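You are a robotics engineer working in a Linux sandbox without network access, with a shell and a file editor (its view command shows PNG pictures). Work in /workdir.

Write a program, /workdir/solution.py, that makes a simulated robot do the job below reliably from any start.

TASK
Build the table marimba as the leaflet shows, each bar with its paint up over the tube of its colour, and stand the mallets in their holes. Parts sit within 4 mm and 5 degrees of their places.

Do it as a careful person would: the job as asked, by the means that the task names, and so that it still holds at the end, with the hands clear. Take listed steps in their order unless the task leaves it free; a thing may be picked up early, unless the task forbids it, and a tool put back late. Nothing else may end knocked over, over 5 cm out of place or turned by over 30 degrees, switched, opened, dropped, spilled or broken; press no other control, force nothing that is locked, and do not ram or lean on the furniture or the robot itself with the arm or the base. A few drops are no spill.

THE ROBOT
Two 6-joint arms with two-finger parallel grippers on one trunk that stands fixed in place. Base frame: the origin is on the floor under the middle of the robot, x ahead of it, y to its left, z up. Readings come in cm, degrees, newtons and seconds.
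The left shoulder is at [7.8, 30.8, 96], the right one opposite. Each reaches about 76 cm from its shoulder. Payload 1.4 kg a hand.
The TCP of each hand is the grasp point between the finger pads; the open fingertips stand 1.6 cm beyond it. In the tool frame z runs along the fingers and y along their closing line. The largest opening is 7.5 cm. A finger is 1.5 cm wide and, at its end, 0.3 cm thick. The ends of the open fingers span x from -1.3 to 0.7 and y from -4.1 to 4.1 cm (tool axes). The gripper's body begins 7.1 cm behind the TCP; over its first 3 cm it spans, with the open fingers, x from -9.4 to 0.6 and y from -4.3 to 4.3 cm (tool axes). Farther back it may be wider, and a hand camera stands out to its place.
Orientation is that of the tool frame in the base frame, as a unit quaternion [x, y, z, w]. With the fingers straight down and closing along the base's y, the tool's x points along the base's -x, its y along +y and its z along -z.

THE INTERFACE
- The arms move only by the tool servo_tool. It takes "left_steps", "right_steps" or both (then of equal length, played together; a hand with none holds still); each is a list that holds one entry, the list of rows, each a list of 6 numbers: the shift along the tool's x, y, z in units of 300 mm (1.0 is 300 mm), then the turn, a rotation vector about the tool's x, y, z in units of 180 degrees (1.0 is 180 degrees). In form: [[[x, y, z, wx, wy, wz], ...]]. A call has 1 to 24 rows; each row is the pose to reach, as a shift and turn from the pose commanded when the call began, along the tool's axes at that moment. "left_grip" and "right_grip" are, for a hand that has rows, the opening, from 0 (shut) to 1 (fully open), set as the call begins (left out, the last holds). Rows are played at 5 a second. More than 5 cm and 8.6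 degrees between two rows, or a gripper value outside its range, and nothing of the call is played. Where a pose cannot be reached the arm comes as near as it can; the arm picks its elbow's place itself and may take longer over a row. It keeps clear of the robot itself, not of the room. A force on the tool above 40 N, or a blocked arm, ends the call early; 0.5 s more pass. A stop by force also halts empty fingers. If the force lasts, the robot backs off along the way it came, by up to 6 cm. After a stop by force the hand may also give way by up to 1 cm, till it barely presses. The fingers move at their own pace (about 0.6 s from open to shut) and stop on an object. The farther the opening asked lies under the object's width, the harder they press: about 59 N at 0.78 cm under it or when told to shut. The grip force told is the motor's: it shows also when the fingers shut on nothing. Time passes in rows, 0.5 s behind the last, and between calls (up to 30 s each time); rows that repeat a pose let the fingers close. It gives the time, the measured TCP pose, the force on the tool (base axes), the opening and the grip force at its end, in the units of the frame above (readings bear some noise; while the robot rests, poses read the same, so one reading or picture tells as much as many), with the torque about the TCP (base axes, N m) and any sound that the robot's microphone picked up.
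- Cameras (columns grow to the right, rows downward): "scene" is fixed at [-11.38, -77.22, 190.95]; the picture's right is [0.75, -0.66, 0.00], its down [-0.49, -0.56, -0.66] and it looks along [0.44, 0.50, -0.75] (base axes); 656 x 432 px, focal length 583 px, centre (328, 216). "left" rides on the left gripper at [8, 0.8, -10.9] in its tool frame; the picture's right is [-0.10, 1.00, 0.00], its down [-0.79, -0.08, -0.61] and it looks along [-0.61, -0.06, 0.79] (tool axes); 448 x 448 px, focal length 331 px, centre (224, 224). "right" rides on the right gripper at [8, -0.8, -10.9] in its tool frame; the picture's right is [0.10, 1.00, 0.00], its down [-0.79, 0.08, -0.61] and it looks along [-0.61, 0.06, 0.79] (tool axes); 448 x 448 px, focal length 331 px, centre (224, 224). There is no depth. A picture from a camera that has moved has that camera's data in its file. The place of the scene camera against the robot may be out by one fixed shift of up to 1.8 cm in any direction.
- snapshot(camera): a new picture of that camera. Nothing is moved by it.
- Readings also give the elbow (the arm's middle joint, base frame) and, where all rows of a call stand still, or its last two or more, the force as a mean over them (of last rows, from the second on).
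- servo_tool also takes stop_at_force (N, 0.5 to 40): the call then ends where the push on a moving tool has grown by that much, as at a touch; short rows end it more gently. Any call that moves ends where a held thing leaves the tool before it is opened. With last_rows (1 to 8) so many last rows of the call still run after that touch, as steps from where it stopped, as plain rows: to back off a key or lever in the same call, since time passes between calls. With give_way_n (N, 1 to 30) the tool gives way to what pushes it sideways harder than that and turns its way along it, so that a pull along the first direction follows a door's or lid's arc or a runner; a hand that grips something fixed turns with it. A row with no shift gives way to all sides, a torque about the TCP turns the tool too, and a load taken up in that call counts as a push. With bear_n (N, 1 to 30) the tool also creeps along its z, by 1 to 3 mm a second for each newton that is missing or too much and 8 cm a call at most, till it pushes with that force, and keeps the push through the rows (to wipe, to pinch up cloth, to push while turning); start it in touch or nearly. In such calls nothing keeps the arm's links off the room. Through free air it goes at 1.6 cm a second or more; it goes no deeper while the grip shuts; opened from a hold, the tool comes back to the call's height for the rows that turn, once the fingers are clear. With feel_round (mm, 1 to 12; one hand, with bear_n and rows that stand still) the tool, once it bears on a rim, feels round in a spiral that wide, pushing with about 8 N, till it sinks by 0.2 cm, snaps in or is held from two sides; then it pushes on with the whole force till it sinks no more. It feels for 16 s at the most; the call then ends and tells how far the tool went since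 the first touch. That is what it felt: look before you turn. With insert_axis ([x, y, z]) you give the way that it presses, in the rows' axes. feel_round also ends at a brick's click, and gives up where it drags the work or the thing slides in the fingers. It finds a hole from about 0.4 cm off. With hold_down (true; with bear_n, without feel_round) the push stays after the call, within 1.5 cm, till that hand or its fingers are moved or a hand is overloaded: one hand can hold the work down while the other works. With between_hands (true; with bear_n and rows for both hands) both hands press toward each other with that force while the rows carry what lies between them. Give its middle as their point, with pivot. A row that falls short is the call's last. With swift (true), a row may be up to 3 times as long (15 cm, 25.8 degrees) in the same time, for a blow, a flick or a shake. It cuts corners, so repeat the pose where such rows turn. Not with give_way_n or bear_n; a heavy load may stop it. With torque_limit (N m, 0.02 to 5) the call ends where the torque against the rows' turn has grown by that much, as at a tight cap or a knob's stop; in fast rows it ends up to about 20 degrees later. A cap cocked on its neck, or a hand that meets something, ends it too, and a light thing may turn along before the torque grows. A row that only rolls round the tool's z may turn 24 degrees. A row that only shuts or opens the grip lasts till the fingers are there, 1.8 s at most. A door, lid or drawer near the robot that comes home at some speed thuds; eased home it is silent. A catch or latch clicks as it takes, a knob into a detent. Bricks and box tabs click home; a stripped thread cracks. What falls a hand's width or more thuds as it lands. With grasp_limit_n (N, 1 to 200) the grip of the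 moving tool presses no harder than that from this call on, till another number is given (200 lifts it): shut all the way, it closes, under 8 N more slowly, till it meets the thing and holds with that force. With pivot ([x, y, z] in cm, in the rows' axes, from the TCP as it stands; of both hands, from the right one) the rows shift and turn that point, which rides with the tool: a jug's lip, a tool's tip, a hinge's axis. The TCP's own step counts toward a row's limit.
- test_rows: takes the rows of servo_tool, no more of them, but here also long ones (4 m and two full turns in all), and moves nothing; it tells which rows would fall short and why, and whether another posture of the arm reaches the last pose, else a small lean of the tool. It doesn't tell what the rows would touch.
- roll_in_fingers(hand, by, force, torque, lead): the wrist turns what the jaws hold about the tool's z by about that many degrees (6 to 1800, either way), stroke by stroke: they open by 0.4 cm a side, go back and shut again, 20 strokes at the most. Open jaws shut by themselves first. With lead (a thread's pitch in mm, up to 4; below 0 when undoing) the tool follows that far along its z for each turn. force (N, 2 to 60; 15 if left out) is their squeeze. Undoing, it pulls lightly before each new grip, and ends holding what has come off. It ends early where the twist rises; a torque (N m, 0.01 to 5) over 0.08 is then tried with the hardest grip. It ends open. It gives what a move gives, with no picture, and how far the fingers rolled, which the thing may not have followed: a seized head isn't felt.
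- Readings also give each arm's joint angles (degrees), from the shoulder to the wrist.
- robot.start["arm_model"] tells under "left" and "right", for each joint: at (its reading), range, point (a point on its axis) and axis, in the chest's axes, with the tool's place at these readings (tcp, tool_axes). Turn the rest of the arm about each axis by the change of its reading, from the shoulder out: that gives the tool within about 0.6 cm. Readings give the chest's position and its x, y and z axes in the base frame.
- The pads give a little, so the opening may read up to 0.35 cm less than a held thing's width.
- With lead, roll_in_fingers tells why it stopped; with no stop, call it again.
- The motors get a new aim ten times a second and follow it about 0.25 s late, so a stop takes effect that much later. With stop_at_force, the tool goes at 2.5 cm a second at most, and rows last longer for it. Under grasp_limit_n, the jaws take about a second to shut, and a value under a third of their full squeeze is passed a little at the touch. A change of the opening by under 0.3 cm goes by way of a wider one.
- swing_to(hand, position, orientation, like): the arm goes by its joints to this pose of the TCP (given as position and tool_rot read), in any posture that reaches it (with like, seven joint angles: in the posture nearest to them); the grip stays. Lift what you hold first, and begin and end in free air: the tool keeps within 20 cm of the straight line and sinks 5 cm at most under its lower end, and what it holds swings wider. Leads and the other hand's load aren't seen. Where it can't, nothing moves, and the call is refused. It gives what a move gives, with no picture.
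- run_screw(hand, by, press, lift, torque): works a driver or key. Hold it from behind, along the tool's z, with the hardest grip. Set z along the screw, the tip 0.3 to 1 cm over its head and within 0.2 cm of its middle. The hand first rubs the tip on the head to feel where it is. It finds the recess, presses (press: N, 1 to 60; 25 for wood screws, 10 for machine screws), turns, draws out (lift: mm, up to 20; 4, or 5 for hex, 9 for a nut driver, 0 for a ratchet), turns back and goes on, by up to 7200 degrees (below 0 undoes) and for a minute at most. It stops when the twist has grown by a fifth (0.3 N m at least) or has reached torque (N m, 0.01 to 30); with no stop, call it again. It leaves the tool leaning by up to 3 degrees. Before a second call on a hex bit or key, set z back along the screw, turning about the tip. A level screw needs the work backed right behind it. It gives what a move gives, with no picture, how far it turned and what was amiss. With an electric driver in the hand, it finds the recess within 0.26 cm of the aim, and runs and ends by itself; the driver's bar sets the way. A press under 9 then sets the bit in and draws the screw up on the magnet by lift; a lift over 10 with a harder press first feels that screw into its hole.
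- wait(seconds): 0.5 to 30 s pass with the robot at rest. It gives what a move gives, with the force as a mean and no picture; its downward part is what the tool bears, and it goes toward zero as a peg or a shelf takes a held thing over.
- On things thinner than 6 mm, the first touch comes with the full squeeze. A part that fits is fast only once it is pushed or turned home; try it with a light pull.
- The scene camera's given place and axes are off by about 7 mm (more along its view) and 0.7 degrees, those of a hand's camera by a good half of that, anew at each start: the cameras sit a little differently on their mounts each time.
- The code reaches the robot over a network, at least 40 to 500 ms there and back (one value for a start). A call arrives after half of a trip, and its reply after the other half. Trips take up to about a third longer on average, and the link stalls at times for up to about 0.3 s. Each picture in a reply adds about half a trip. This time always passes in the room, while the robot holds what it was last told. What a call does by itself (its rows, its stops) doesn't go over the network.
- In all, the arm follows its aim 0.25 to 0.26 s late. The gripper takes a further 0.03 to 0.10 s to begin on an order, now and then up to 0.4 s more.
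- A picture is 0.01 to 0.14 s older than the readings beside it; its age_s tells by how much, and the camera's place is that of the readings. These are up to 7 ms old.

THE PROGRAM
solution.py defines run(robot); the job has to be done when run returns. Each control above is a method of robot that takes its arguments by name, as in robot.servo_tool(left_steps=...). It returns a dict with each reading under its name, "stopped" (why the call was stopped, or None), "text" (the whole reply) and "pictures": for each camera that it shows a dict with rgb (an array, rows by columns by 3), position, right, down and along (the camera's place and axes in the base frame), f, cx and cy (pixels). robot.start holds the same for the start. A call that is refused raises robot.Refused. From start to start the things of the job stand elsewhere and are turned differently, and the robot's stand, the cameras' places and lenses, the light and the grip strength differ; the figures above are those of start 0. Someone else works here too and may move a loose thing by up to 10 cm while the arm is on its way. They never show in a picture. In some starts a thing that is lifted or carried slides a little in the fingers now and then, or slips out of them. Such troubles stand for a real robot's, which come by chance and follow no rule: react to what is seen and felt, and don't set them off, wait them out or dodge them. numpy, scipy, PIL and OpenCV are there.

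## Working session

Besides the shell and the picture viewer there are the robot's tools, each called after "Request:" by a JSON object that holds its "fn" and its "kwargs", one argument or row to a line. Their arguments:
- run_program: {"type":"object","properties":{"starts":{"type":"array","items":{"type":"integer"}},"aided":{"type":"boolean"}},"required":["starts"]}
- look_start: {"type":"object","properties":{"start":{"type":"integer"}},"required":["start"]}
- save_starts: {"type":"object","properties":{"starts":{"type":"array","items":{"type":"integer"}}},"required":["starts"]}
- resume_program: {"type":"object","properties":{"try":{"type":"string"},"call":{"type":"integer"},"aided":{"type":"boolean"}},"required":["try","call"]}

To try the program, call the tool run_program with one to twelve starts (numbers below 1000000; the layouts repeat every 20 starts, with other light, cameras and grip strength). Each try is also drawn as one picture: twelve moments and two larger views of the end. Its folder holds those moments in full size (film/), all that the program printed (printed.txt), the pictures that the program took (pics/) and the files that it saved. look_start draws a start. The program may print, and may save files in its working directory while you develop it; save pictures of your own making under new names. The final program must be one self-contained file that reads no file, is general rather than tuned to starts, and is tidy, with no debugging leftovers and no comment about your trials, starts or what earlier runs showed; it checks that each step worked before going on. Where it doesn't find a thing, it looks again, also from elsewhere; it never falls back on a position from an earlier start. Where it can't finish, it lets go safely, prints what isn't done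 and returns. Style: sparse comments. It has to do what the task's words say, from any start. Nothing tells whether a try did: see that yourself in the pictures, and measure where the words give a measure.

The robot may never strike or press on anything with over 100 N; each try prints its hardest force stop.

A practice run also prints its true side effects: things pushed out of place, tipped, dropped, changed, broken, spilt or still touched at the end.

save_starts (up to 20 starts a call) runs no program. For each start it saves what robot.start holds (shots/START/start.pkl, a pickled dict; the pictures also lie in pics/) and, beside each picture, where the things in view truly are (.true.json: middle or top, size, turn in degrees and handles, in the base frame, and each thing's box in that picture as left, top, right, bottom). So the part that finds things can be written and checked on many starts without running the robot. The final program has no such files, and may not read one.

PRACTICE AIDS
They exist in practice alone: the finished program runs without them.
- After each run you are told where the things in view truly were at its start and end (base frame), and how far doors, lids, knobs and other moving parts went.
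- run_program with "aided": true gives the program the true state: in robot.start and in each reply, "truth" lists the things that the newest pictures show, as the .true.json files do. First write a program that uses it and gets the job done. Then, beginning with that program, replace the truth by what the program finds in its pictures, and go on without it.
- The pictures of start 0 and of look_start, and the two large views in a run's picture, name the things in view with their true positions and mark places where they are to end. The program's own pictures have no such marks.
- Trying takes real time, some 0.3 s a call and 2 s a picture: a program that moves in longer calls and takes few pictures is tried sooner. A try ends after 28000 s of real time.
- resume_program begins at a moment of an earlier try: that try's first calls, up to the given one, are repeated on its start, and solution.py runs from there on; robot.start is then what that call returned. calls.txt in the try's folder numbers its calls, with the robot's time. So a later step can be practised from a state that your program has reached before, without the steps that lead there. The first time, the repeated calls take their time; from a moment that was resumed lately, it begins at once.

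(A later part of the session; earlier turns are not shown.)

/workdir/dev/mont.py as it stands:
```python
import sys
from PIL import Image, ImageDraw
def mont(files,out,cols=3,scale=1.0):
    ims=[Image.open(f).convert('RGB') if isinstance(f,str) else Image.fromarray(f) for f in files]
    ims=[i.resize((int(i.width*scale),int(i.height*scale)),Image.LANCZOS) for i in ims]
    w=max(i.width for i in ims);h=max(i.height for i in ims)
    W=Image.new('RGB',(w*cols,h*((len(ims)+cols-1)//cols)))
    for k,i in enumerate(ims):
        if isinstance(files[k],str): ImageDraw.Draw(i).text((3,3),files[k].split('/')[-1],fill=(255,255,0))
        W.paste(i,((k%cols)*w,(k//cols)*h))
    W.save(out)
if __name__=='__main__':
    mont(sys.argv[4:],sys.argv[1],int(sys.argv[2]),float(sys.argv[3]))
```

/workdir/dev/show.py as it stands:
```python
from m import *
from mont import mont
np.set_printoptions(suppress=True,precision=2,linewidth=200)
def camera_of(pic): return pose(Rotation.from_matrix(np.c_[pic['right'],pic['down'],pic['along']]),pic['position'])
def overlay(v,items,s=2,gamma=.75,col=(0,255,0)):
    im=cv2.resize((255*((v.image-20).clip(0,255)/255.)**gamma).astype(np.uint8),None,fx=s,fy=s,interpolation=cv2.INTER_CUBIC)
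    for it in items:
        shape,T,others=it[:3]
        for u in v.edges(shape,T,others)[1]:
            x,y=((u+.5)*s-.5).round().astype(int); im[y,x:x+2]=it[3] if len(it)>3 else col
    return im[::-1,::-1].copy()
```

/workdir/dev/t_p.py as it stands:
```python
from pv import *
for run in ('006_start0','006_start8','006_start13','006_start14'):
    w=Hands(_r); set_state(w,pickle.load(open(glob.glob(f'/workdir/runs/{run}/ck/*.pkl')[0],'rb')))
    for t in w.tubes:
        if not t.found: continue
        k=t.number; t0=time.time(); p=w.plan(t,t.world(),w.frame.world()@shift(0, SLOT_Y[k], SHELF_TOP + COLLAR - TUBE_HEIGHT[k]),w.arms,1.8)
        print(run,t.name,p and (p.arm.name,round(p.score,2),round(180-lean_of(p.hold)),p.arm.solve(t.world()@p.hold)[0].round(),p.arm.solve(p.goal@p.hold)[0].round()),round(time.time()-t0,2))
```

```bash
cd /workdir/dev; sed -i "s/^from pv import \*/exec(open('pv.py').read().split(\"if __name__\")[0])/" t_p.py; python t_p.py
```

```text
006_start0 red tube ('left', np.float64(2.2), 44, array([  3.,  16., 123.,  -3.,  -1.,  -1.]), array([-16.,  56.,  47.,  33.,   4.,   4.])) 0.04
006_start0 orange tube ('left', np.float64(2.2), 44, array([ -9.,  17., 126.,  -6.,   4.,   4.]), array([-19.,  57.,  44.,  34.,  -1.,  -1.])) 0.04
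006_start0 yellow tube ('right', np.float64(2.09), 56, array([-15.,  20., 139., -35.,   3.,   2.]), array([31., 63., 41., 20., -1., -1.])) 0.03
006_start0 green tube ('left', np.float64(2.16), 48, array([ 25.,  23., 124., -15.,  -1.,  -1.]), array([-26.,  60.,  42.,  30.,  -3.,  -3.])) 0.03
006_start0 teal tube ('right', np.float64(2.2), 44, array([  4.,  10., 143., -16.,   3.,   3.]), array([24., 56., 46., 34.,  4.,  4.])) 0.05
006_start0 blue tube ('right', np.float64(2.07), 56, array([61., 72., 37., 15., -3., -2.]), array([22., 44., 77.,  3., -2., -1.])) 0.04
006_start0 purple tube ('right', np.float64(2.29), 36, array([-31.,  20., 124.,   0.,  -2.,  -3.]), array([17., 51., 52., 41.,  1.,  2.])) 0.04
006_start0 white tube ('right', np.float64(2.32), 32, array([ -8.,  12., 133.,   2.,   2.,   3.]), array([14., 49., 53., 46., -2., -4.])) 0.06
006_start8 red tube ('left', np.float64(2.39), 24, array([35., 25., 99., 33., -2., -4.]), array([-2., 47., 54., 55.,  0.,  1.])) 0.07
006_start8 orange tube ('left', np.float64(2.38), 24, array([ 17.,  10., 122.,  24.,  -2.,  -4.]), array([-7., 48., 52., 55., -2., -5.])) 0.07
006_start8 yellow tube ('left', np.float64(2.25), 40, array([-60.,  61.,  45.,  34.,   2.,   3.]), array([-12.,  37.,  79.,  24.,  -0.,   0.])) 0.05
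006_start8 green tube ('left', np.float64(2.38), 24, array([47., 38., 82., 36., -1., -3.]), array([-17.,  52.,  45.,  59.,   2.,   5.])) 0.06
006_start8 blue tube ('left', np.float64(2.33), 32, array([ 30.,  13., 130.,   6.,   1.,   2.]), array([-25.,  52.,  49.,  48.,   2.,   3.])) 0.06
006_start8 purple tube ('right', np.float64(2.25), 40, array([ -1.,  13., 138., -10.,   2.,   2.]), array([32., 52., 51., 37., -2., -3.])) 0.04
006_start13 red tube ('left', np.float64(2.33), 32, array([ 13.,  21., 106.,  21.,   0.,   1.]), array([-18.,  53.,  46.,  50.,   2.,   3.])) 0.04
006_start13 orange tube ('left', np.float64(2.24), 40, array([ -4.,  17., 120.,   3.,  -3.,  -3.]), array([-20.,  52.,  51.,  37.,  -2.,  -2.])) 0.06
006_start13 yellow tube ('right', np.float64(2.12), 52, array([-15.,  17., 136., -25.,   3.,   2.]), array([32., 61., 41., 26., -5., -4.])) 0.03
006_start13 green tube ('left', np.float64(2.13), 52, array([ 26.,  19., 134., -24.,   0.,   0.]), array([-28.,  58.,  47.,  23.,   3.,   2.])) 0.03
006_start13 teal tube ('right', np.float64(2.15), 48, array([ 12.,  12., 143., -21., -15., -14.]), array([23., 59., 43., 31.,  2.,  2.])) 0.04
006_start13 blue tube ('left', np.float64(0.95), 60, array([  5.,  27., 139., -46.,  -3.,  -2.]), array([-32.,  74.,  21.,  25.,  -2.,  -1.])) 0.02
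006_start13 purple tube ('right', np.float64(2.17), 48, array([-27.,  35., 106.,  -9.,  -2.,  -2.]), array([16., 57., 46., 29.,  0.,  0.])) 0.02
006_start13 white tube ('right', np.float64(2.1), 48, array([-19.,  18., 134.,  -4.,  37.,  44.]), array([11., 58., 44., 30.,  4.,  3.])) 0.02
006_start14 red tube ('left', np.float64(2.13), 52, array([  9.,  13., 134., -19.,  -1.,  -1.]), array([-15.,  60.,  44.,  25.,   1.,   1.])) 0.02
006_start14 orange tube ('left', np.float64(2.12), 52, array([ -6.,  16., 134., -21.,  -5.,  -4.]), array([-20.,  60.,  42.,  25.,   5.,   4.])) 0.02
006_start14 yellow tube ('right', np.float64(1.57), 60, array([-13.,  23., 140., -43.,   1.,   1.]), array([30., 68., 33., 19., -3., -2.])) 0.02
006_start14 green tube ('left', np.float64(2.08), 56, array([ 24.,  21., 136., -33.,   3.,   2.]), array([-27.,  61.,  43.,  19.,   2.,   2.])) 0.02
006_start14 teal tube ('right', np.float64(2.17), 48, array([  6.,  14., 140., -22.,   2.,   1.]), array([23., 59., 42., 31.,  2.,  2.])) 0.03
006_start14 blue tube ('left', np.float64(1.82), 60, array([-11.,  21., 145., -33.,  43.,  32.]), array([-33.,  66.,  37.,  17.,  -1.,  -0.])) 0.02
006_start14 purple tube ('right', np.float64(2.25), 40, array([-22.,  15., 133.,  -8.,  -3.,  -3.]), array([17., 52., 51., 37., -1., -1.])) 0.03
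006_start14 white tube ('right', np.float64(2.32), 32, array([ -4.,  15., 128.,   5.,  -1.,  -2.]), array([13., 54., 44., 50.,  2.,  3.])) 0.04
```

Request:
{"fn": "run_program", "kwargs": {
  "starts": [0,8,13,14,3,5]
}}

```text
start 0: the program ran to its end; ended at 41 s after 23 calls; force stops 0; side effects: none; picture: runs/008_start0/film.png
truly, at the start (base frame, cm): marimba frame middle [63.3, -0.7, 80.5], turned -99.0 degrees; pin rail middle [44.7, -1.2, 76.2], turned -94.0 degrees; marimba mallet middle [38.4, 13.9, 76.6], turned -3.0 degrees; pin rail middle [49.2, -1.0, 76.2], turned -90.0 degrees; marimba mallet middle [37.8, -10.4, 76.6], turned -5.0 degrees; red-rimmed bamboo tube middle [45.0, 32.7, 78.2], turned -89.0 degrees; red-tipped marimba bar middle [64.4, 35.8, 74.9], turned 2.0 degrees; orange-rimmed bamboo tube middle [44.0, 25.2, 77.8], turned -90.0 degrees; orange-tipped marimba bar middle [72.7, -38.0, 74.9], turned 9.0 degrees; yellow-rimmed bamboo tube middle [44.0, -38.4, 77.4], turned -90.0 degrees; yellow-tipped marimba bar middle [50.6, 35.3, 74.9], turned 1.0 degrees; green-rimmed bamboo tube middle [42.5, 48.1, 77.2], turned -69.0 degrees; green-tipped marimba bar middle [72.1, 34.0, 74.9], turned -10.0 degrees; teal-rimmed bamboo tube middle [38.6, -26.9, 76.9], turned -80.0 degrees; teal-tipped marimba bar middle [50.4, -34.3, 74.9], turned 3.0 degrees; blue-rimmed bamboo tube middle [39.2, 30.8, 76.6], turned -90.0 degrees
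truly, at the end (base frame, cm): marimba frame middle [63.3, -0.7, 80.5], turned -99.0 degrees; pin rail middle [44.7, -1.2, 76.2], turned -94.0 degrees; marimba mallet middle [38.4, 13.9, 76.6], turned -3.0 degrees; pin rail middle [49.2, -1.0, 76.2], turned -90.0 degrees; marimba mallet middle [37.8, -10.4, 76.6], turned -5.0 degrees; red-rimmed bamboo tube middle [45.0, 32.7, 78.2], turned -89.0 degrees; red-tipped marimba bar middle [64.4, 35.8, 74.9], turned 2.0 degrees; orange-rimmed bamboo tube middle [44.0, 25.2, 77.8], turned -90.0 degrees; orange-tipped marimba bar middle [72.7, -38.0, 74.9], turned 9.0 degrees; yellow-rimmed bamboo tube middle [44.0, -38.4, 77.4], turned -90.0 degrees; yellow-tipped marimba bar middle [50.6, 35.3, 74.9], turned 1.0 degrees; green-rimmed bamboo tube middle [42.5, 48.1, 77.2], turned -69.0 degrees; green-tipped marimba bar middle [72.1, 34.0, 74.9], turned -10.0 degrees; teal-rimmed bamboo tube middle [38.6, -26.9, 76.9], turned -80.0 degrees; teal-tipped marimba bar middle [50.4, -34.3, 74.9], turned 3.0 degrees; blue-rimmed bamboo tube middle [39.2, 30.8, 76.6], turned -90.0 degrees
missing []
 say('HELD', log(t.T @ p.hold))
    ~~~~~~^^^^^^^^^^^^^^^^
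  File "solution.py", line 1105, in take
    self.watch(arm, thing)
    ~~~~~~~~~~^^^^^^^^^^^^
  File "solution.py", line 1094, in watch
    raise Trouble(f'the {thing.name} is not in sight')
<run_path>.Trouble: the red tube is not in sight

start 8: the program ran to its end; ended at 64 s after 36 calls; force stops 0; side effects: marimba tube red is still touched; picture: runs/008_start8/film.png
truly, at the start (base frame, cm): marimba frame middle [57.8, 11.9, 80.5], turned -92.0 degrees; pin rail middle [41.1, 14.2, 76.2], turned -90.0 degrees; marimba mallet middle [33.8, 24.9, 76.6], turned 10.0 degrees; pin rail middle [44.9, 14.7, 76.2], turned -91.0 degrees; marimba mallet middle [34.1, 1.4, 76.6], turned 8.0 degrees; red-rimmed bamboo tube middle [39.7, 52.4, 78.2], turned -91.0 degrees; red-tipped marimba bar middle [59.2, 50.8, 74.9], turned 0.0 degrees; orange-rimmed bamboo tube middle [36.3, 38.6, 77.8], turned -77.0 degrees; orange-tipped marimba bar middle [76.4, -19.7, 74.9], turned 0.0 degrees; yellow-rimmed bamboo tube middle [37.1, -23.4, 77.4], turned -84.0 degrees; yellow-tipped marimba bar middle [46.3, 50.5, 74.9], turned 5.0 degrees; green-rimmed bamboo tube middle [38.4, 63.1, 77.2], turned -119.0 degrees; green-tipped marimba bar middle [67.0, 52.4, 74.9], turned -12.0 degrees; teal-rimmed bamboo tube middle [34.1, -11.8, 76.9], turned -91.0 degrees; teal-tipped marimba bar middle [45.7, -20.2, 74.9], turned 8.0 degrees; blue-rimmed bamboo tube middle [34.7, 46.2, 76.6], turned -109.0 degrees
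truly, at the end (base frame, cm): marimba frame middle [57.8, 11.9, 80.5], turned -92.0 degrees; pin rail middle [41.1, 14.2, 76.2], turned -90.0 degrees; marimba mallet middle [33.8, 24.9, 76.6], turned 10.0 degrees; pin rail middle [44.9, 14.7, 76.2], turned -91.0 degrees; red-rimmed bamboo tube middle [58.8, 27.7, 88.9], turned -123.0 degrees; red-tipped marimba bar middle [59.2, 50.8, 74.9], turned 0.0 degrees; orange-rimmed bamboo tube middle [36.3, 38.6, 77.8], turned -77.0 degrees; orange-tipped marimba bar middle [76.4, -19.7, 74.9], turned 0.0 degrees; yellow-rimmed bamboo tube middle [37.1, -23.4, 77.4], turned -84.0 degrees; yellow-tipped marimba bar middle [46.3, 50.5, 74.9], turned 5.0 degrees; green-rimmed bamboo tube middle [38.4, 63.1, 77.2], turned -119.0 degrees; green-tipped marimba bar middle [67.0, 52.4, 74.9], turned -12.0 degrees; teal-tipped marimba bar middle [45.7, -20.2, 74.9], turned 8.0 degrees; blue-rimmed bamboo tube middle [34.7, 46.2, 76.6], turned -109.0 degrees; blue-tipped marimba bar middle [60.2, -20.1, 74.9], turned 7.0 degrees; purple-rimmed bamboo tube middle [38.4, -30.4, 76.4], turned -71.0 degrees
missing []
~^^^^^^^^^^^^^^^
  File "solution.py", line 1205, in tube
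    w.watch(arm, t); say('HELD', log(t.T @ p.hold), 'off', off(w, t, seat))
    ~~~~~~~^^^^^^^^
  File "solution.py", line 1094, in watch
    raise Trouble(f'the {thing.name} is not in sight')
<run_path>.Trouble: the red tube is not in sight

start 13: the program ran to its end; ended at 97 s after 59 calls; force stops 0; side effects: marimba tube red is still touched; picture: runs/008_start13/film.png
truly, at the start (base frame, cm): marimba frame middle [65.1, -1.1, 80.5], turned -73.0 degrees; pin rail middle [44.9, -1.2, 76.2], turned -89.0 degrees; marimba mallet middle [38.5, 16.8, 76.6], turned 1.0 degrees; pin rail middle [49.2, -1.0, 76.2], turned -90.0 degrees; marimba mallet middle [37.9, -13.5, 76.6], turned 2.0 degrees; red-rimmed bamboo tube middle [45.2, 39.6, 78.2], turned -91.0 degrees; red-tipped marimba bar middle [63.6, 34.8, 74.9], turned 2.0 degrees; orange-rimmed bamboo tube middle [44.7, 26.9, 77.8], turned -87.0 degrees; orange-tipped marimba bar middle [70.5, -35.1, 74.9], turned -4.0 degrees; yellow-rimmed bamboo tube middle [44.0, -38.4, 77.4], turned -90.0 degrees; yellow-tipped marimba bar middle [51.2, 35.0, 74.9], turned -1.0 degrees; green-rimmed bamboo tube middle [40.3, 47.4, 77.2], turned -81.0 degrees; green-tipped marimba bar middle [78.8, 32.1, 74.9], turned 12.0 degrees; teal-rimmed bamboo tube middle [39.7, -26.5, 76.9], turned -88.0 degrees; teal-tipped marimba bar middle [50.5, -38.9, 74.9], turned -1.0 degrees; blue-rimmed bamboo tube middle [44.8, 33.0, 76.6], turned -114.0 degrees
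truly, at the end (base frame, cm): marimba frame middle [65.1, -1.1, 80.5], turned -73.0 degrees; pin rail middle [44.9, -1.2, 76.2], turned -89.0 degrees; marimba mallet middle [38.5, 16.8, 76.6], turned 1.0 degrees; pin rail middle [49.2, -1.0, 76.2], turned -90.0 degrees; marimba mallet middle [37.9, -13.5, 76.6], turned 2.0 degrees; red-rimmed bamboo tube middle [60.4, 13.6, 87.8], turned -115.0 degrees; red-tipped marimba bar middle [63.6, 34.8, 74.9], turned 2.0 degrees; orange-rimmed bamboo tube middle [44.7, 26.9, 77.8], turned -87.0 degrees; orange-tipped marimba bar middle [70.5, -35.1, 74.9], turned -4.0 degrees; yellow-rimmed bamboo tube middle [44.0, -38.4, 77.4], turned -90.0 degrees; yellow-tipped marimba bar middle [51.2, 35.0, 74.9], turned -1.0 degrees; green-rimmed bamboo tube middle [40.3, 47.4, 77.2], turned -81.0 degrees; green-tipped marimba bar middle [78.8, 32.1, 74.9], turned 12.0 degrees; teal-rimmed bamboo tube middle [39.7, -26.5, 76.9], turned -88.0 degrees; teal-tipped marimba bar middle [50.5, -38.9, 74.9], turned -1.0 degrees; blue-rimmed bamboo tube middle [44.8, 33.0, 76.6], turned -114.0 degrees
missing []
o(w, arm, t, seat, entry + .6)}); w.watch(arm, t); say('off', off(w, t, seat))
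                                                           ~~~~~~~^^^^^^^^
  File "solution.py", line 1094, in watch
    raise Trouble(f'the {thing.name} is not in sight')
<run_path>.Trouble: the red tube is not in sight

start 14: the program ran to its end; ended at 62 s after 29 calls; force stops 0; side effects: marimba tube red is still touched; picture: runs/008_start14/film.png
truly, at the start (base frame, cm): marimba frame middle [66.0, -1.8, 80.5], turned -104.0 degrees; pin rail middle [43.5, 0.3, 76.2], turned -89.0 degrees; marimba mallet middle [37.6, 15.7, 76.6], turned 1.0 degrees; pin rail middle [50.1, 1.7, 76.2], turned -91.0 degrees; marimba mallet middle [37.1, -5.6, 76.6], turned 4.0 degrees; red-rimmed bamboo tube middle [44.0, 36.4, 78.2], turned -90.0 degrees; red-tipped marimba bar middle [65.0, 36.5, 74.9], turned 0.0 degrees; orange-rimmed bamboo tube middle [44.3, 25.3, 77.8], turned -90.0 degrees; orange-tipped marimba bar middle [73.6, -35.9, 74.9], turned -12.0 degrees; yellow-rimmed bamboo tube middle [44.0, -38.4, 77.4], turned -90.0 degrees; yellow-tipped marimba bar middle [50.8, 36.4, 74.9], turned 5.0 degrees; green-rimmed bamboo tube middle [41.7, 47.0, 77.2], turned -105.0 degrees; green-tipped marimba bar middle [77.4, 36.3, 74.9], turned 5.0 degrees; teal-rimmed bamboo tube middle [40.8, -25.4, 76.9], turned -75.0 degrees; teal-tipped marimba bar middle [49.8, -33.9, 74.9], turned 1.0 degrees; blue-rimmed bamboo tube middle [38.4, 34.3, 76.6], turned -96.0 degrees
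truly, at the end (base frame, cm): marimba frame middle [66.0, -1.8, 80.5], turned -104.0 degrees; pin rail middle [43.5, 0.3, 76.2], turned -89.0 degrees; marimba mallet middle [37.6, 15.7, 76.6], turned 1.0 degrees; pin rail middle [50.1, 1.7, 76.2], turned -91.0 degrees; marimba mallet middle [37.1, -5.6, 76.6], turned 4.0 degrees; red-rimmed bamboo tube middle [44.0, 36.4, 80.8], turned -90.0 degrees; red-tipped marimba bar middle [65.0, 36.5, 74.9], turned 0.0 degrees; orange-rimmed bamboo tube middle [44.3, 25.3, 77.8], turned -90.0 degrees; orange-tipped marimba bar middle [73.6, -35.9, 74.9], turned -12.0 degrees; yellow-rimmed bamboo tube middle [44.0, -38.4, 77.4], turned -90.0 degrees; yellow-tipped marimba bar middle [50.8, 36.4, 74.9], turned 5.0 degrees; green-rimmed bamboo tube middle [41.7, 47.0, 77.2], turned -105.0 degrees; green-tipped marimba bar middle [77.4, 36.3, 74.9], turned 5.0 degrees; teal-rimmed bamboo tube middle [40.8, -25.4, 76.9], turned -75.0 degrees; teal-tipped marimba bar middle [49.8, -33.9, 74.9], turned 1.0 degrees; blue-rimmed bamboo tube middle [38.4, 34.3, 76.6], turned -96.0 degrees
missing []
 say('HELD', log(t.T @ p.hold))
    ~~~~~~^^^^^^^^^^^^^^^^
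  File "solution.py", line 1117, in take
    self.watch(arm, thing)
    ~~~~~~~~~~^^^^^^^^^^^^
  File "solution.py", line 1094, in watch
    raise Trouble(f'the {thing.name} is not in sight')
<run_path>.Trouble: the red tube is not in sight

start 3: the program ran to its end; ended at 74 s after 52 calls; force stops 0; side effects: marimba tube red is still touched; picture: runs/008_start3/film.png
truly, at the start (base frame, cm): marimba frame middle [62.8, 0.8, 80.5], turned -100.0 degrees; pin rail middle [44.2, -2.0, 76.2], turned -93.0 degrees; marimba mallet middle [38.2, 10.2, 76.6], turned -6.0 degrees; pin rail middle [49.2, -1.0, 76.2], turned -90.0 degrees; marimba mallet middle [38.7, -13.1, 76.6], turned -3.0 degrees; red-rimmed bamboo tube middle [45.4, 35.5, 78.2], turned -83.0 degrees; red-tipped marimba bar middle [62.8, 35.0, 74.9], turned 0.0 degrees; orange-rimmed bamboo tube middle [42.1, 24.3, 77.8], turned -85.0 degrees; orange-tipped marimba bar middle [74.7, -37.9, 74.9], turned 22.0 degrees; yellow-rimmed bamboo tube middle [41.0, -38.4, 77.4], turned -94.0 degrees; yellow-tipped marimba bar middle [51.8, 37.2, 74.9], turned 2.0 degrees; green-rimmed bamboo tube middle [45.0, 45.9, 77.2], turned -73.0 degrees; green-tipped marimba bar middle [74.3, 32.3, 74.9], turned -34.0 degrees; teal-rimmed bamboo tube middle [42.7, -27.3, 76.9], turned -88.0 degrees; teal-tipped marimba bar middle [49.8, -40.4, 74.9], turned 0.0 degrees; blue-rimmed bamboo tube middle [37.9, 34.2, 76.6], turned -104.0 degrees
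truly, at the end (base frame, cm): marimba frame middle [62.8, 0.8, 80.5], turned -100.0 degrees; pin rail middle [44.2, -2.0, 76.2], turned -93.0 degrees; pin rail middle [49.2, -1.0, 76.2], turned -90.0 degrees; marimba mallet middle [38.7, -13.1, 76.6], turned -3.0 degrees; red-rimmed bamboo tube middle [65.1, 16.0, 88.1], turned -98.0 degrees; red-tipped marimba bar middle [62.8, 35.0, 74.9], turned 0.0 degrees; orange-rimmed bamboo tube middle [42.1, 24.3, 77.8], turned -85.0 degrees; orange-tipped marimba bar middle [74.7, -37.9, 74.9], turned 22.0 degrees; yellow-rimmed bamboo tube middle [41.0, -38.4, 77.4], turned -94.0 degrees; yellow-tipped marimba bar middle [51.8, 37.2, 74.9], turned 2.0 degrees; green-rimmed bamboo tube middle [45.0, 45.9, 77.2], turned -73.0 degrees; green-tipped marimba bar middle [74.3, 32.3, 74.9], turned -34.0 degrees; teal-rimmed bamboo tube middle [42.7, -27.3, 76.9], turned -88.0 degrees; teal-tipped marimba bar middle [49.8, -40.4, 74.9], turned 0.0 degrees; blue-rimmed bamboo tube middle [37.9, 34.2, 76.6], turned -104.0 degrees; blue-tipped marimba bar middle [64.6, -37.2, 74.9], turned -5.0 degrees
missing []
ok, o, 'seen', off(w, t, seat))
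                                                                                                          ~~~~~~~^^^^^^^^
  File "solution.py", line 1094, in watch
    raise Trouble(f'the {thing.name} is not in sight')
<run_path>.Trouble: the red tube is not in sight

start 5: the program ran to its end; ended at 107 s after 60 calls; force stops 0; side effects: marimba tube red is still touched; picture: runs/008_start5/film.png
truly, at the start (base frame, cm): marimba frame middle [63.2, 6.4, 80.5], turned -94.0 degrees; pin rail middle [44.7, 10.2, 76.2], turned -93.0 degrees; marimba mallet middle [37.6, 19.0, 76.6], turned 5.0 degrees; pin rail middle [50.9, 8.6, 76.2], turned -90.0 degrees; marimba mallet middle [36.2, -3.9, 76.6], turned 0.0 degrees; red-rimmed bamboo tube middle [44.0, 46.4, 78.2], turned -90.0 degrees; red-tipped marimba bar middle [64.2, 44.0, 74.9], turned 4.0 degrees; orange-rimmed bamboo tube middle [45.0, 36.5, 77.8], turned -90.0 degrees; orange-tipped marimba bar middle [72.0, -29.6, 74.9], turned -2.0 degrees; yellow-rimmed bamboo tube middle [45.1, -31.1, 77.4], turned -73.0 degrees; yellow-tipped marimba bar middle [51.3, 41.4, 74.9], turned -1.0 degrees; green-rimmed bamboo tube middle [45.5, 54.2, 77.2], turned -95.0 degrees; green-tipped marimba bar middle [73.3, 48.2, 74.9], turned 10.0 degrees; teal-rimmed bamboo tube middle [47.2, -16.9, 76.9], turned -63.0 degrees; teal-tipped marimba bar middle [51.0, -30.1, 74.9], turned 0.0 degrees; blue-rimmed bamboo tube middle [38.4, 33.2, 76.6], turned -109.0 degrees
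truly, at the end (base frame, cm): marimba frame middle [63.2, 6.4, 80.5], turned -94.0 degrees; pin rail middle [44.7, 10.2, 76.2], turned -93.0 degrees; marimba mallet middle [37.6, 19.0, 76.6], turned 5.0 degrees; pin rail middle [50.9, 8.6, 76.2], turned -90.0 degrees; marimba mallet middle [36.2, -3.9, 76.6], turned 0.0 degrees; red-rimmed bamboo tube middle [64.2, 22.0, 88.1], turned -114.0 degrees; red-tipped marimba bar middle [64.2, 44.0, 74.9], turned 4.0 degrees; orange-rimmed bamboo tube middle [45.0, 36.5, 77.8], turned -90.0 degrees; orange-tipped marimba bar middle [72.0, -29.6, 74.9], turned -2.0 degrees; yellow-rimmed bamboo tube middle [45.1, -31.1, 77.4], turned -73.0 degrees; yellow-tipped marimba bar middle [51.3, 41.4, 74.9], turned -1.0 degrees; green-rimmed bamboo tube middle [45.5, 54.2, 77.2], turned -95.0 degrees; green-tipped marimba bar middle [73.3, 48.2, 74.9], turned 10.0 degrees; teal-rimmed bamboo tube middle [47.2, -16.9, 76.9], turned -63.0 degrees; teal-tipped marimba bar middle [51.0, -30.1, 74.9], turned 0.0 degrees; blue-rimmed bamboo tube middle [38.4, 33.2, 76.6], turned -109.0 degrees
missing []
o(w, arm, t, seat, entry + .6)}); w.watch(arm, t); say('off', off(w, t, seat))
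                                                           ~~~~~~~^^^^^^^^
  File "solution.py", line 1094, in watch
    raise Trouble(f'the {thing.name} is not in sight')
<run_path>.Trouble: the red tube is not in sight
```

```bash
cd /workdir/dev; for k in 0 8 13 14 3 5; do grep PIC ../runs/008_start$k/log.txt | tail -1 | cut -c1-300; done; sed -n '/PLAN/,$p' ../runs/008_start3/log.txt | cut -c1-260 | grep -v '^ '; python pv.py $(for k in 0 8 13 14 3 5; do echo 008_start$k $(ls ../runs/008_start$k/st | sed 's/.pkl//' | sort -n | tail -1); done) 008_start3 12 13 14 15 16 17 -s
```

```text
[23 t=41] PIC 12 left at [44.55 32.13 84.08] corr [ 0.   -0.12 -0.05  0.12 -0.08  0.12] 0.2s fing 153 e0.92 c0.0/0.0/0 s1 | +frame 154 e0.86 c0.7/1.0/8 s3 | +blue tube 38 e0.97 c0.7/1.0/7 s1 | -red tube 121 e0.93 c-0.3/-0.6/20 s1 | +orange tube 90 e0.81 c0.4/0.3/17 s0 | +yellow bar 202 e0.85 c1.0/1.
[36 t=64] PIC 15 left at [57.98 28.4  92.72] corr [-0.1   0.33  0.11 -0.38  0.17  0.28] 0.1s +frame 303 e0.90 c0.0/0.0/0 s4 | -red tube 125 e0.90 c-0.3/-0.7/21 s0 | +green bar 42 e0.86 c1.0/1.0/3 s2
[59 t=97] PIC 28 left at [60.26 12.52 92.  ] corr [ 0.02  0.11 -0.07 -0.16 -0.01 -0.02] 0.1s -frame 429 e0.92 c-0.7/0.0/4 s7 | -red tube 129 e0.84 c-0.3/-0.6/22 s0 | +green bar 73 e0.90 c1.0/1.0/8 s2
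[29 t=61] PIC 14 left at [43.64 35.95 84.47] corr [ 0.01 -0.01 -0.04  0.03 -0.02 -0.06] 0.2s +frame 110 e0.89 c1.0/1.0/4 s0 | +blue tube 16 e1.00 c1.0/1.0/3 s0 | -red tube 112 e0.80 c-0.3/-0.8/21 s3 | +green tube 23 e0.83 c0.3/0.3/3 s0 | +yellow bar 201 e0.87 c0.8/0.8/13 s0 | +purple bar 115 e0.95 c
[52 t=74] PIC 19 left at [64.85 15.38 91.84] corr [ 0.02 -0.01  0.04  0.02  0.03  0.03] 0.1s +frame 240 e0.92 c0.0/0.0/0 s0 | -red tube 124 e0.74 c-0.3/-0.7/21 s0
[60 t=107] PIC 28 left at [62.76 22.49 92.25] corr [-0.04  0.17  0.02 -0.09  0.02  0.04] 0.1s +frame 272 e0.93 c0.0/0.0/0 s3 | -red tube 123 e0.81 c-0.4/-0.7/20 s0 | -green bar 15 e0.76 c0.0/0.0/0 s0
[19 t=35] PLAN red tube left 2.244638099309578 tilt 40.0 pick q (array([  8.16,  16.79, 118.44,   4.77,  -2.25,  -2.75]), np.float64(41.560888514042134)) put q (array([-14.33,  56.05,  44.02,  40.09,   2.74,   3.13]), np.float64(18.803925887642556)) 0.03684273
[20 t=38] mv left n=7 to [45.12 35.16 87.14] err [ 0.12 -0.18  0.21] dq [-0.41 -0.19 -0.21  0.17  0.28  0.  ] last [ 0.1  -2.81  5.91 -5.12 -0.14 -0.02] F [-0.1 -0.5  0.2] w 5.6 
[21 t=38] PIC 11 left at [44.98 35.02 87.21] corr [ 0.28  0.05 -0.06  0.24  0.06 -0.21] 0.2s fing 153 e0.93 c0.0/0.0/0 s1 | +frame 218 e0.80 c0.8/1.0/6 s3 | +red tube 113 e0.78 c0.6/0.6/18 s1 | +green tube 51 e0.88 c0.2/0.4/10 s2 | +yellow bar 193 e0.79 c0.9/1
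[22 t=40] mv left n=3 to [45.16 35.03 84.09] err [-0.12 -0.01  0.09] dq [ 0.04 -0.27 -0.08  0.61 -0.06  0.04] last [-0.    1.51  0.7  -2.15  0.01 -0.03] F [0.7 1.3 0.5] w 5.6 
[23 t=40] PIC 12 left at [45.01 35.02 84.18] corr [ 0.03 -0.02  0.    0.08  0.06  0.04] 0.2s fing 153 e0.92 c0.0/0.0/0 s0 | +frame 173 e0.85 c1.0/1.0/5 s1 | +red tube 134 e0.69 c-0.2/-0.5/21 s0 | +green tube 55 e0.79 c0.8/0.6/9 s1 | +yellow bar 195 e0.79 c1.0/
[24 t=42] mv left n=1 to [45.14 35.05 83.61] err [-0.12 -0.03  0.22] dq [ 0.07 -0.54  0.04  0.57 -0.22 -0.03] last [ 0.03  1.02  0.6  -1.99 -0.05 -0.02] F [ 0.8 -0.3 -0.9] w 5.6 
[25 t=43] mv left n=2 to [45.15 35.04 82.41] err [ 0.01 -0.12  0.09] dq [-0.11 -0.19  0.01  0.12 -0.08  0.19] last [-0.03  1.29  0.44 -1.76  0.1   0.02] F [-0.2  0.2 -0.9] w 5.6 
[26 t=43] PIC 13 left at [45.19 34.87 82.53] corr [ 0.06 -0.03 -0.01  0.15  0.05  0.05] 0.2s fing 154 e0.93 c0.0/0.0/0 s0 | +frame 146 e0.81 c1.0/1.0/5 s2 | +blue tube 22 e1.00 c1.0/1.0/4 s0 | -red tube 132 e0.74 c-0.4/-0.8/22 s1 | +green tube 49 e0.83 c0.7/0.
[27 t=45] mv left n=1 to [45.14 35.05 82.1 ] err [ 0.1  -0.09 -0.08] dq [-0.2   0.28 -0.09 -0.26  0.17  0.17] last [ 0.2   0.75  0.18 -0.72  0.16 -0.11] F [0.8 0.6 0. ] w 5.6 
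[28 t=46] mv left n=1 to [45.14 35.05 82.1 ] err [ 0.05 -0.13  0.11] dq [-0.2  -0.18  0.03 -0.02 -0.   -0.09] last [ 0.21 -0.29  0.11  0.26 -0.18 -0.17] F [0.2 0.4 0. ] w 5.6 
[29 t=47] mv left n=1 to [45.14 35.05 82.1 ] err [-0.04  0.08 -0.14] dq [ 0.08  0.24 -0.01 -0.05  0.13  0.05] last [ 0.21  0.18 -0.02  0.02 -0.01  0.09] F [ 0.2  0.2 -0.2] w 5.6 
[30 t=49] mv left n=1 to [45.14 35.05 82.1 ] err [-0.09 -0.01 -0.06] dq [ 0.08  0.01  0.05  0.15 -0.16  0.  ] last [-0.08 -0.24  0.02  0.06 -0.14 -0.05] F [-1.9  0.9 -0.5] w 5.6 
[32 t=52] mv left n=3 to [45.12 35.05 84.58] err [-0.02  0.    0.06] dq [-0.   -0.15  0.04  0.07  0.01 -0.05] last [ 0.   -1.15 -0.68  1.83 -0.   -0.  ] F [-1.  -0.4  0.1] w 3.77 
[33 t=52] PIC 14 left at [45.08 35.05 84.66] corr [-0.04 -0.01 -0.05  0.04  0.02  0.04] 0.1s +frame 206 e0.86 c0.9/0.9/5 s1 | +red tube 123 e0.79 c-0.2/-0.6/21 s1 | +green tube 56 e0.91 c0.7/0.6/9 s0 | +yellow bar 198 e0.81 c1.0/1.0/14 s0 | +purple bar 86 e0.8
[33 t=52] HELD [-0.08 -0.01  0.06 -0.61 -0.56  0.46]
[34 t=56] mv left n=16 to [65.04 15.37 93.28] err [ 0.04 -0.07  0.33] dq [ 0.    0.01 -0.67  0.4  -0.19  0.04] last [ 0.    0.49  2.06 -2.55 -0.   -0.  ] F [ 1.9 -1.   1.6] w 3.77 
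[35 t=56] PIC 15 left at [65.01 15.13 93.29] corr [ 0.19 -0.13  0.24  0.06  0.11  0.36] 0.1s +frame 211 e0.91 c0.0/0.0/0 s3 | +red tube 124 e0.68 c-0.2/-0.7/21 s1
[35 t=56] HELD [-0.08 -0.01  0.07 -0.4  -0.39  0.29] off [ 0.12 -0.25  8.3  -0.12 -0.11 -0.38]
[36 t=58] mv left n=1 to [64.95 15.4  92.11] err [-0.27 -0.02 -0.6 ] dq [-0.04 -0.05  1.1  -0.29 -0.21 -0.15] last [ 0.16 -1.18  4.94 -3.64  0.23  0.1 ] F [ 1.1  0.1 -0.2] w 3.77 
[37 t=58] PIC 16 left at [64.73 15.65 91.45] corr [ 0.01  0.27  0.04 -0.14  0.04 -0.07] 0.1s +frame 253 e0.90 c0.0/0.0/0 s6 | +red tube 123 e0.72 c-0.3/-0.6/21 s0 | -green bar 10 e0.99 c0.5/0.0/1 s1
[37 t=58] off [-0.37  0.23  6.44 -0.01  0.91  0.01]
[38 t=60] mv left n=1 to [64.93 15.38 91.88] err [ 0.02  0.18 -0.11] dq [ 0.24 -0.03  0.27 -0.16 -0.3  -0.03] last [-0.25 -0.26 -0.06 -0.58  0.21  0.13] F [ 3.5 -0.2  1. ] w 3.77 
[39 t=61] mv left n=1 to [64.93 15.37 91.89] err [-0.04  0.05  0.06] dq [ 0.    0.4  -1.03  0.96  0.11 -0.05] last [-0.24  0.03 -0.26  0.15  0.3   0.02] F [ 1.8 -0.3 -0.4] w 3.77 
[40 t=62] mv left n=1 to [64.93 15.37 91.89] err [-0.03  0.   -0.39] dq [-0.    0.05  0.71 -0.56  0.03  0.14] last [ 0.   -0.4   1.05 -0.98 -0.11  0.03] F [-0.2 -0.3 -0.4] w 3.77 
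[41 t=63] mv left n=1 to [64.93 15.38 91.88] err [-0.09  0.04 -0.27] dq [-0.01 -0.17  0.83 -0.45  0.08 -0.02] last [ 0.01 -0.05 -0.68  0.54 -0.03 -0.16] F [ 2.5 -0.6  0.2] w 3.77 
[42 t=63] PIC 17 left at [64.8  15.28 91.5 ] corr [ 0.06 -0.12  0.03  0.04  0.05  0.08] 0.1s +frame 252 e0.90 c0.0/0.0/0 s2 | +red tube 124 e0.68 c-0.2/-0.6/21 s0
[42 t=63] settled False [-0.13  0.03  6.61  0.08  0.2   0.02] seen [-0.17 -0.13  6.51  0.    0.33 -0.03]
[43 t=65] mv left n=1 to [64.94 15.38 91.87] err [-0.17 -0.08 -0.2 ] dq [-0.13 -0.06  0.39  0.05  0.07  0.04] last [ 0.13  0.07 -0.81  0.41 -0.05 -0.09] F [ 2.5 -0.5  0.4] w 3.77 
[44 t=66] mv left n=1 to [64.94 15.38 91.88] err [ 0.18 -0.14  0.4 ] dq [-0.13  0.11 -0.84  0.17  0.16  0.04] last [ 0.13  0.06 -0.38 -0.06 -0.07 -0.04] F [-0.9  1.3 -0.7] w 3.77 
[45 t=67] mv left n=1 to [64.94 15.38 91.88] err [ 0.05 -0.1   0.1 ] dq [-0.1   0.03 -0.18 -0.06  0.08  0.01] last [ 0.13 -0.11  0.87 -0.19 -0.16 -0.05] F [ 1.6 -1.3  0.3] w 3.77 
[46 t=69] mv left n=1 to [64.94 15.38 91.88] err [-0.33  0.   -0.31] dq [-0.1  -0.44  1.23 -0.16  0.1   0.04] last [ 0.1  -0.03  0.2   0.04 -0.08 -0.02] F [-2.9  1.1 -0.7] w 3.77 
[47 t=69] PIC 18 left at [64.72 15.49 91.71] corr [ 0.01  0.14  0.02 -0.1  -0.03 -0.01] 0.1s +frame 252 e0.89 c0.0/0.0/0 s2 | +red tube 124 e0.70 c-0.3/-0.7/21 s0
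[47 t=69] settled False [-0.41 -0.05  6.57  0.09  0.62  0.  ] seen [-0.3   0.08  6.71  0.09  0.43  0.07]
[48 t=70] mv left n=1 to [64.94 15.38 91.88] err [-0.08 -0.01  0.18] dq [ 0.02 -0.36  0.29  0.02 -0.2  -0.06] last [-0.02  0.35 -0.82  0.02 -0.08 -0.  ] F [ 2.  -0.4  0.9] w 3.77 
[49 t=71] mv left n=1 to [64.94 15.38 91.87] err [ 0.15 -0.11  0.3 ] dq [ 0.02 -0.11 -0.19 -0.28 -0.31  0.02] last [-0.02  0.36 -0.27 -0.03  0.21  0.06] F [1.  0.5 0.5] w 3.77 
[50 t=73] mv left n=1 to [64.94 15.38 91.88] err [-0.09  0.07 -0.28] dq [ 0.01  0.01  0.45 -0.13  0.09  0.  ] last [-0.01  0.11  0.21  0.27  0.31 -0.02] F [ 1.8 -0.7 -0.1] w 3.77 
[51 t=74] mv left n=1 to [64.94 15.38 91.87] err [-0.09 -0.02 -0.01] dq [ 0.01 -0.19  0.34 -0.06 -0.21 -0.12] last [-0.01 -0.02 -0.43  0.12 -0.09 -0.01] F [2.  0.1 0.4] w 3.77 
[52 t=74] PIC 19 left at [64.85 15.38 91.84] corr [ 0.02 -0.01  0.04  0.02  0.03  0.03] 0.1s +frame 240 e0.92 c0.0/0.0/0 s0 | -red tube 124 e0.74 c-0.3/-0.7/21 s0
[52 t=74] Traceback (most recent call last):
<run_path>.Trouble: the red tube is not in sight
```

View /workdir/tmp/a.png

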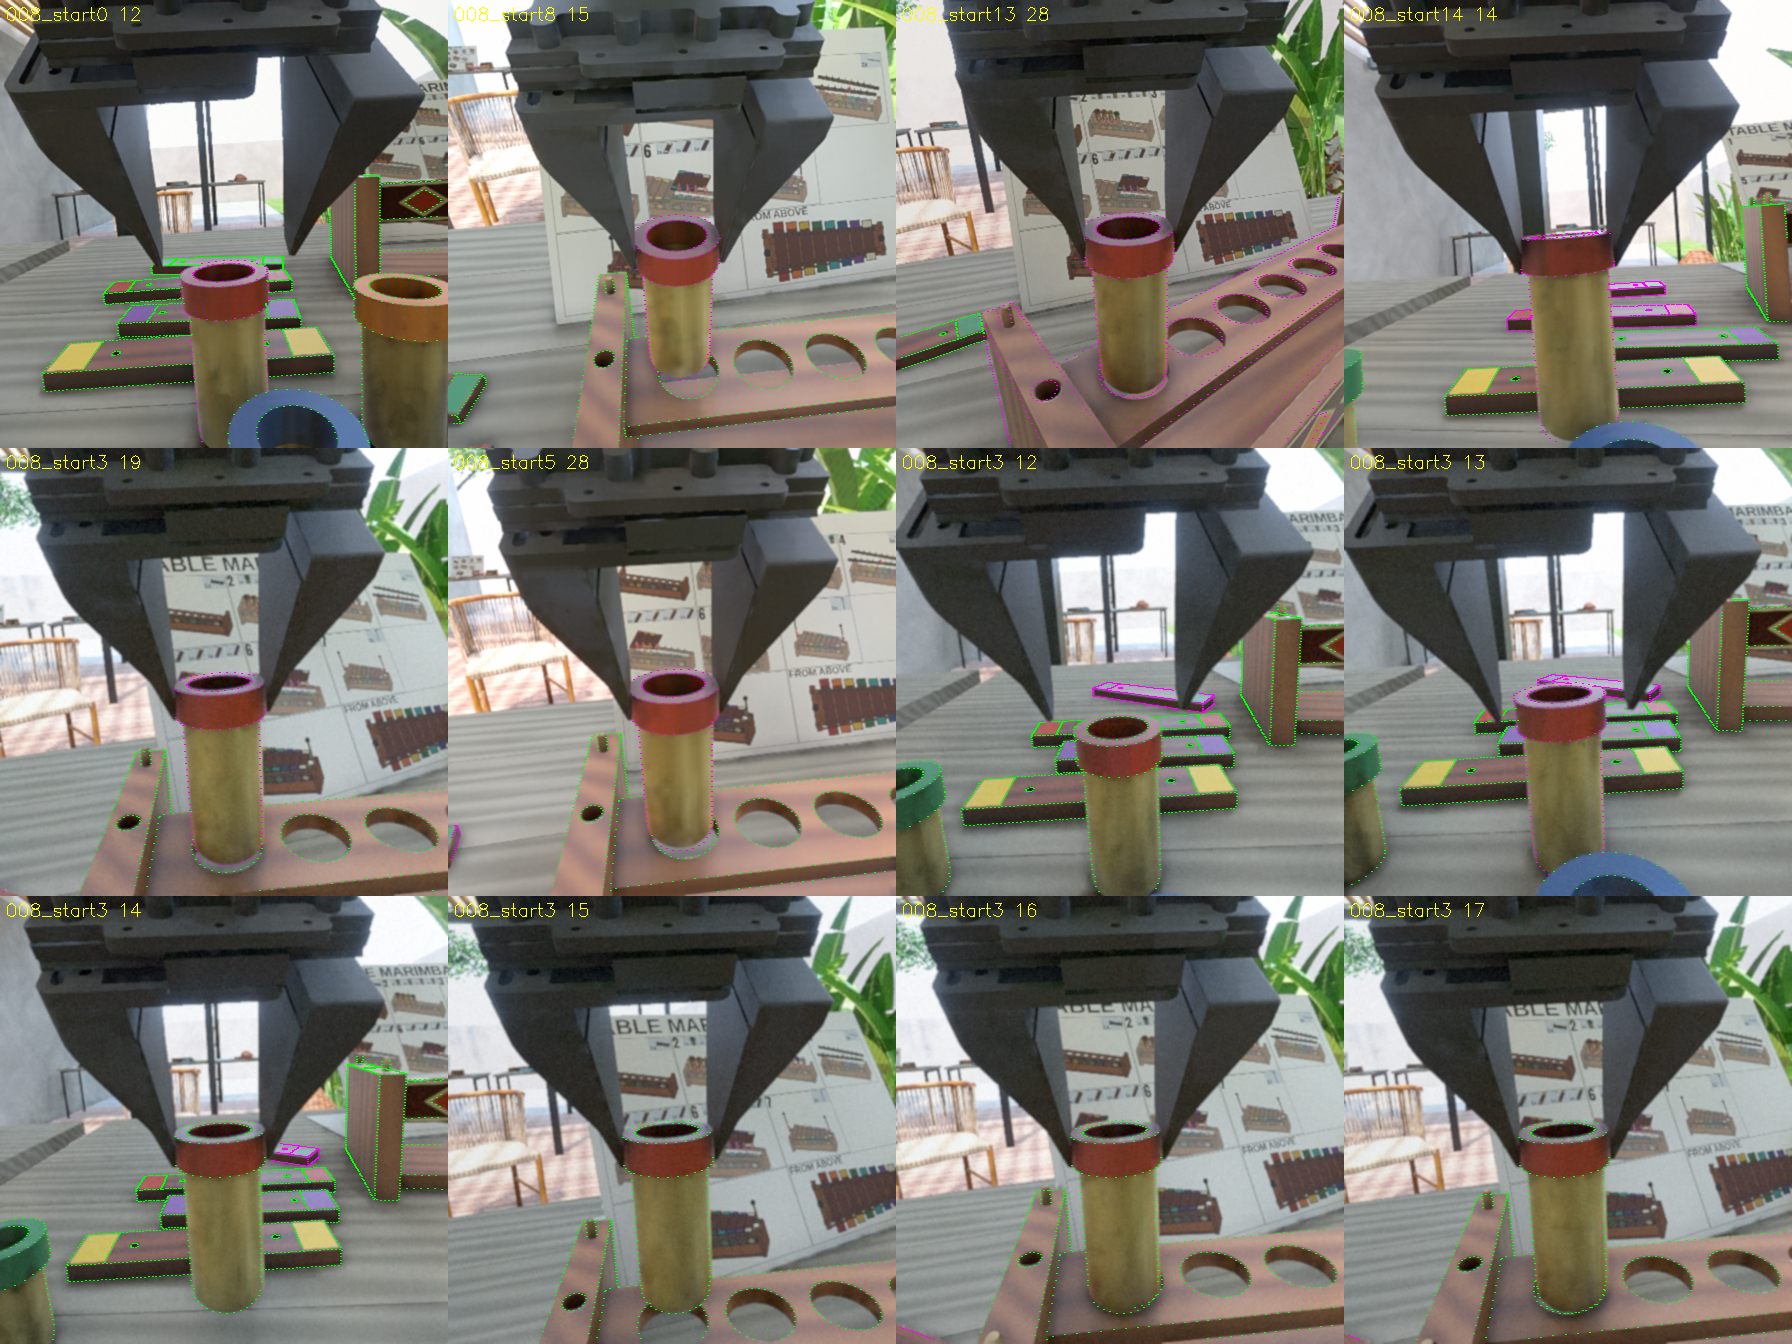

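```bash
cd /workdir/dev; cat x2.py; cat an7.py; ls ../runs/007_start0; head -c 1500 ../runs/008_start3/calls.txt
```

```text
def run(robot):
    w = Rig(Spy(robot)); V = int(_os.getcwd().split('start')[-1]); rec = []
    try:
        arm = w.arms[0]; T = shift(62, 10, 95) @ reaching(-10, 42)
        w.travel(arm, T); q0 = arm.solve(T)[0]
        def go(way):
            before = arm.joints.q.copy(); w.play({arm: forward(arm.base, np.array(way))}); rec.append((before, np.array(way), arm.joints.q.copy(), arm.force))
        if V < 4:
            hold, ease = ((3, 1), (1, 0), (3, 0), (6, 1))[V]
            for k in range(90):
                q = arm.solve(shift(*RANDOM.normal(size=3) * [.15, .15, .3]) @ T)[0]; lead = np.sign(q - arm.joints.q)
                go([q + SAG + lead * DRAG] * (1 + hold) + [q + SAG] * ease)
        elif V < 6:
            d = np.array([1, -1, 1, -1, 1, 1.]); q = q0.copy()
            for s in (1, -1, 1, -1):
                q = q + s * d * 2.5; go([q] * 3)
                for k in range(24): q = q + s * d * .1; go([q] * (1 if V == 4 else 5))
        else:
            d = np.array([1, -1, 1, -1, 1, 1.]); q = q0.copy()
            for s in (1, -1, 1, -1, 1, -1):
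                q = q + s * d * 2.5; go([q])
                for k in range(14):
                    if V == 6: go([q])
                    else: before = arm.joints.q.copy(); arm.read(w.robot.wait(seconds=.5)); rec.append((before, np.array([q]), arm.joints.q.copy(), arm.force))
    except Exception:
        say(_tb.format_exc()); print(_tb.format_exc())
    _pk.dump(rec, open('rec.pkl', 'wb'))
from show import *
import pickle
base=shift(6,30,96)
def rec(k): return pickle.load(open(f'../runs/007_start{k}/rec.pkl','rb'))
for k in range(4):
    R=rec(k); b=np.array([r[0] for r in R]); c=np.array([r[1][0] for r in R]); a=np.array([r[2] for r in R])
    print('variant',k)
    for j in range(6):
        d=c[:,j]-b[:,j]; s=''
        for sg in(1,-1):
            i=(sg*d>DRAG[j]+.12)
            for lo,hi in((.12,.4),(.4,9)):
                ii=(sg*d>DRAG[j]+lo)&(sg*d<DRAG[j]+hi)
                s+=f' | {sg:+d} n{ii.sum():2d} lag {np.mean((c-a)[ii,j]):+.2f}±{np.std((c-a)[ii,j]):.2f}' if ii.sum()>2 else ' |'+' '*22
        print(j,s)
for k in(4,5,6,7):
    R=rec(k); c=np.array([r[1][0] for r in R]); a=np.array([r[2] for r in R]); print('variant',k)
    n=25 if k<6 else 15
    for j in(0,1,2,3): print(j,(c-a)[:n,j]); print(' ',(c-a)[n:2*n,j])
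calls.txt
film
film.png
log.txt
pics
printed.txt
rec.pkl
solution.py
1 3.1 s servo_tool
2 3.3 s snapshot
3 5.6 s servo_tool
4 5.7 s snapshot
5 9.3 s servo_tool
6 9.4 s snapshot
7 14.2 s servo_tool
8 14.3 s snapshot
9 17.6 s servo_tool
10 17.7 s snapshot
11 21.1 s servo_tool
12 24.9 s servo_tool
13 25.1 s snapshot
14 27.7 s servo_tool
15 27.9 s snapshot
16 31.5 s servo_tool
17 31.6 s snapshot
18 34.7 s servo_tool
19 34.8 s snapshot
20 37.8 s servo_tool
21 37.9 s snapshot
22 39.8 s servo_tool
23 39.9 s snapshot
24 41.7 s servo_tool
25 43.2 s servo_tool
26 43.4 s snapshot
27 44.8 s servo_tool
28 46.1 s servo_tool
29 47.4 s servo_tool
30 48.6 s servo_tool
31 50.0 s servo_tool
32 51.7 s servo_tool
33 51.8 s snapshot
34 56.5 s servo_tool
35 56.6 s snapshot
36 58.0 s servo_tool
37 58.1 s snapshot
38 59.7 s servo_tool
39 60.9 s servo_tool
40 62.1 s servo_tool
41 63.4 s servo_tool
42 63.5 s snapshot
43 64.9 s servo_tool
44 66.1 s servo_tool
45 67.4 s servo_tool
46 68.6 s servo_tool
47 68.7 s snapshot
48 70.1 s servo_tool
49 71.3 s servo_tool
50 72.6 s servo_tool
51 73.8 s servo_tool
52 73.9 s snapshot
```

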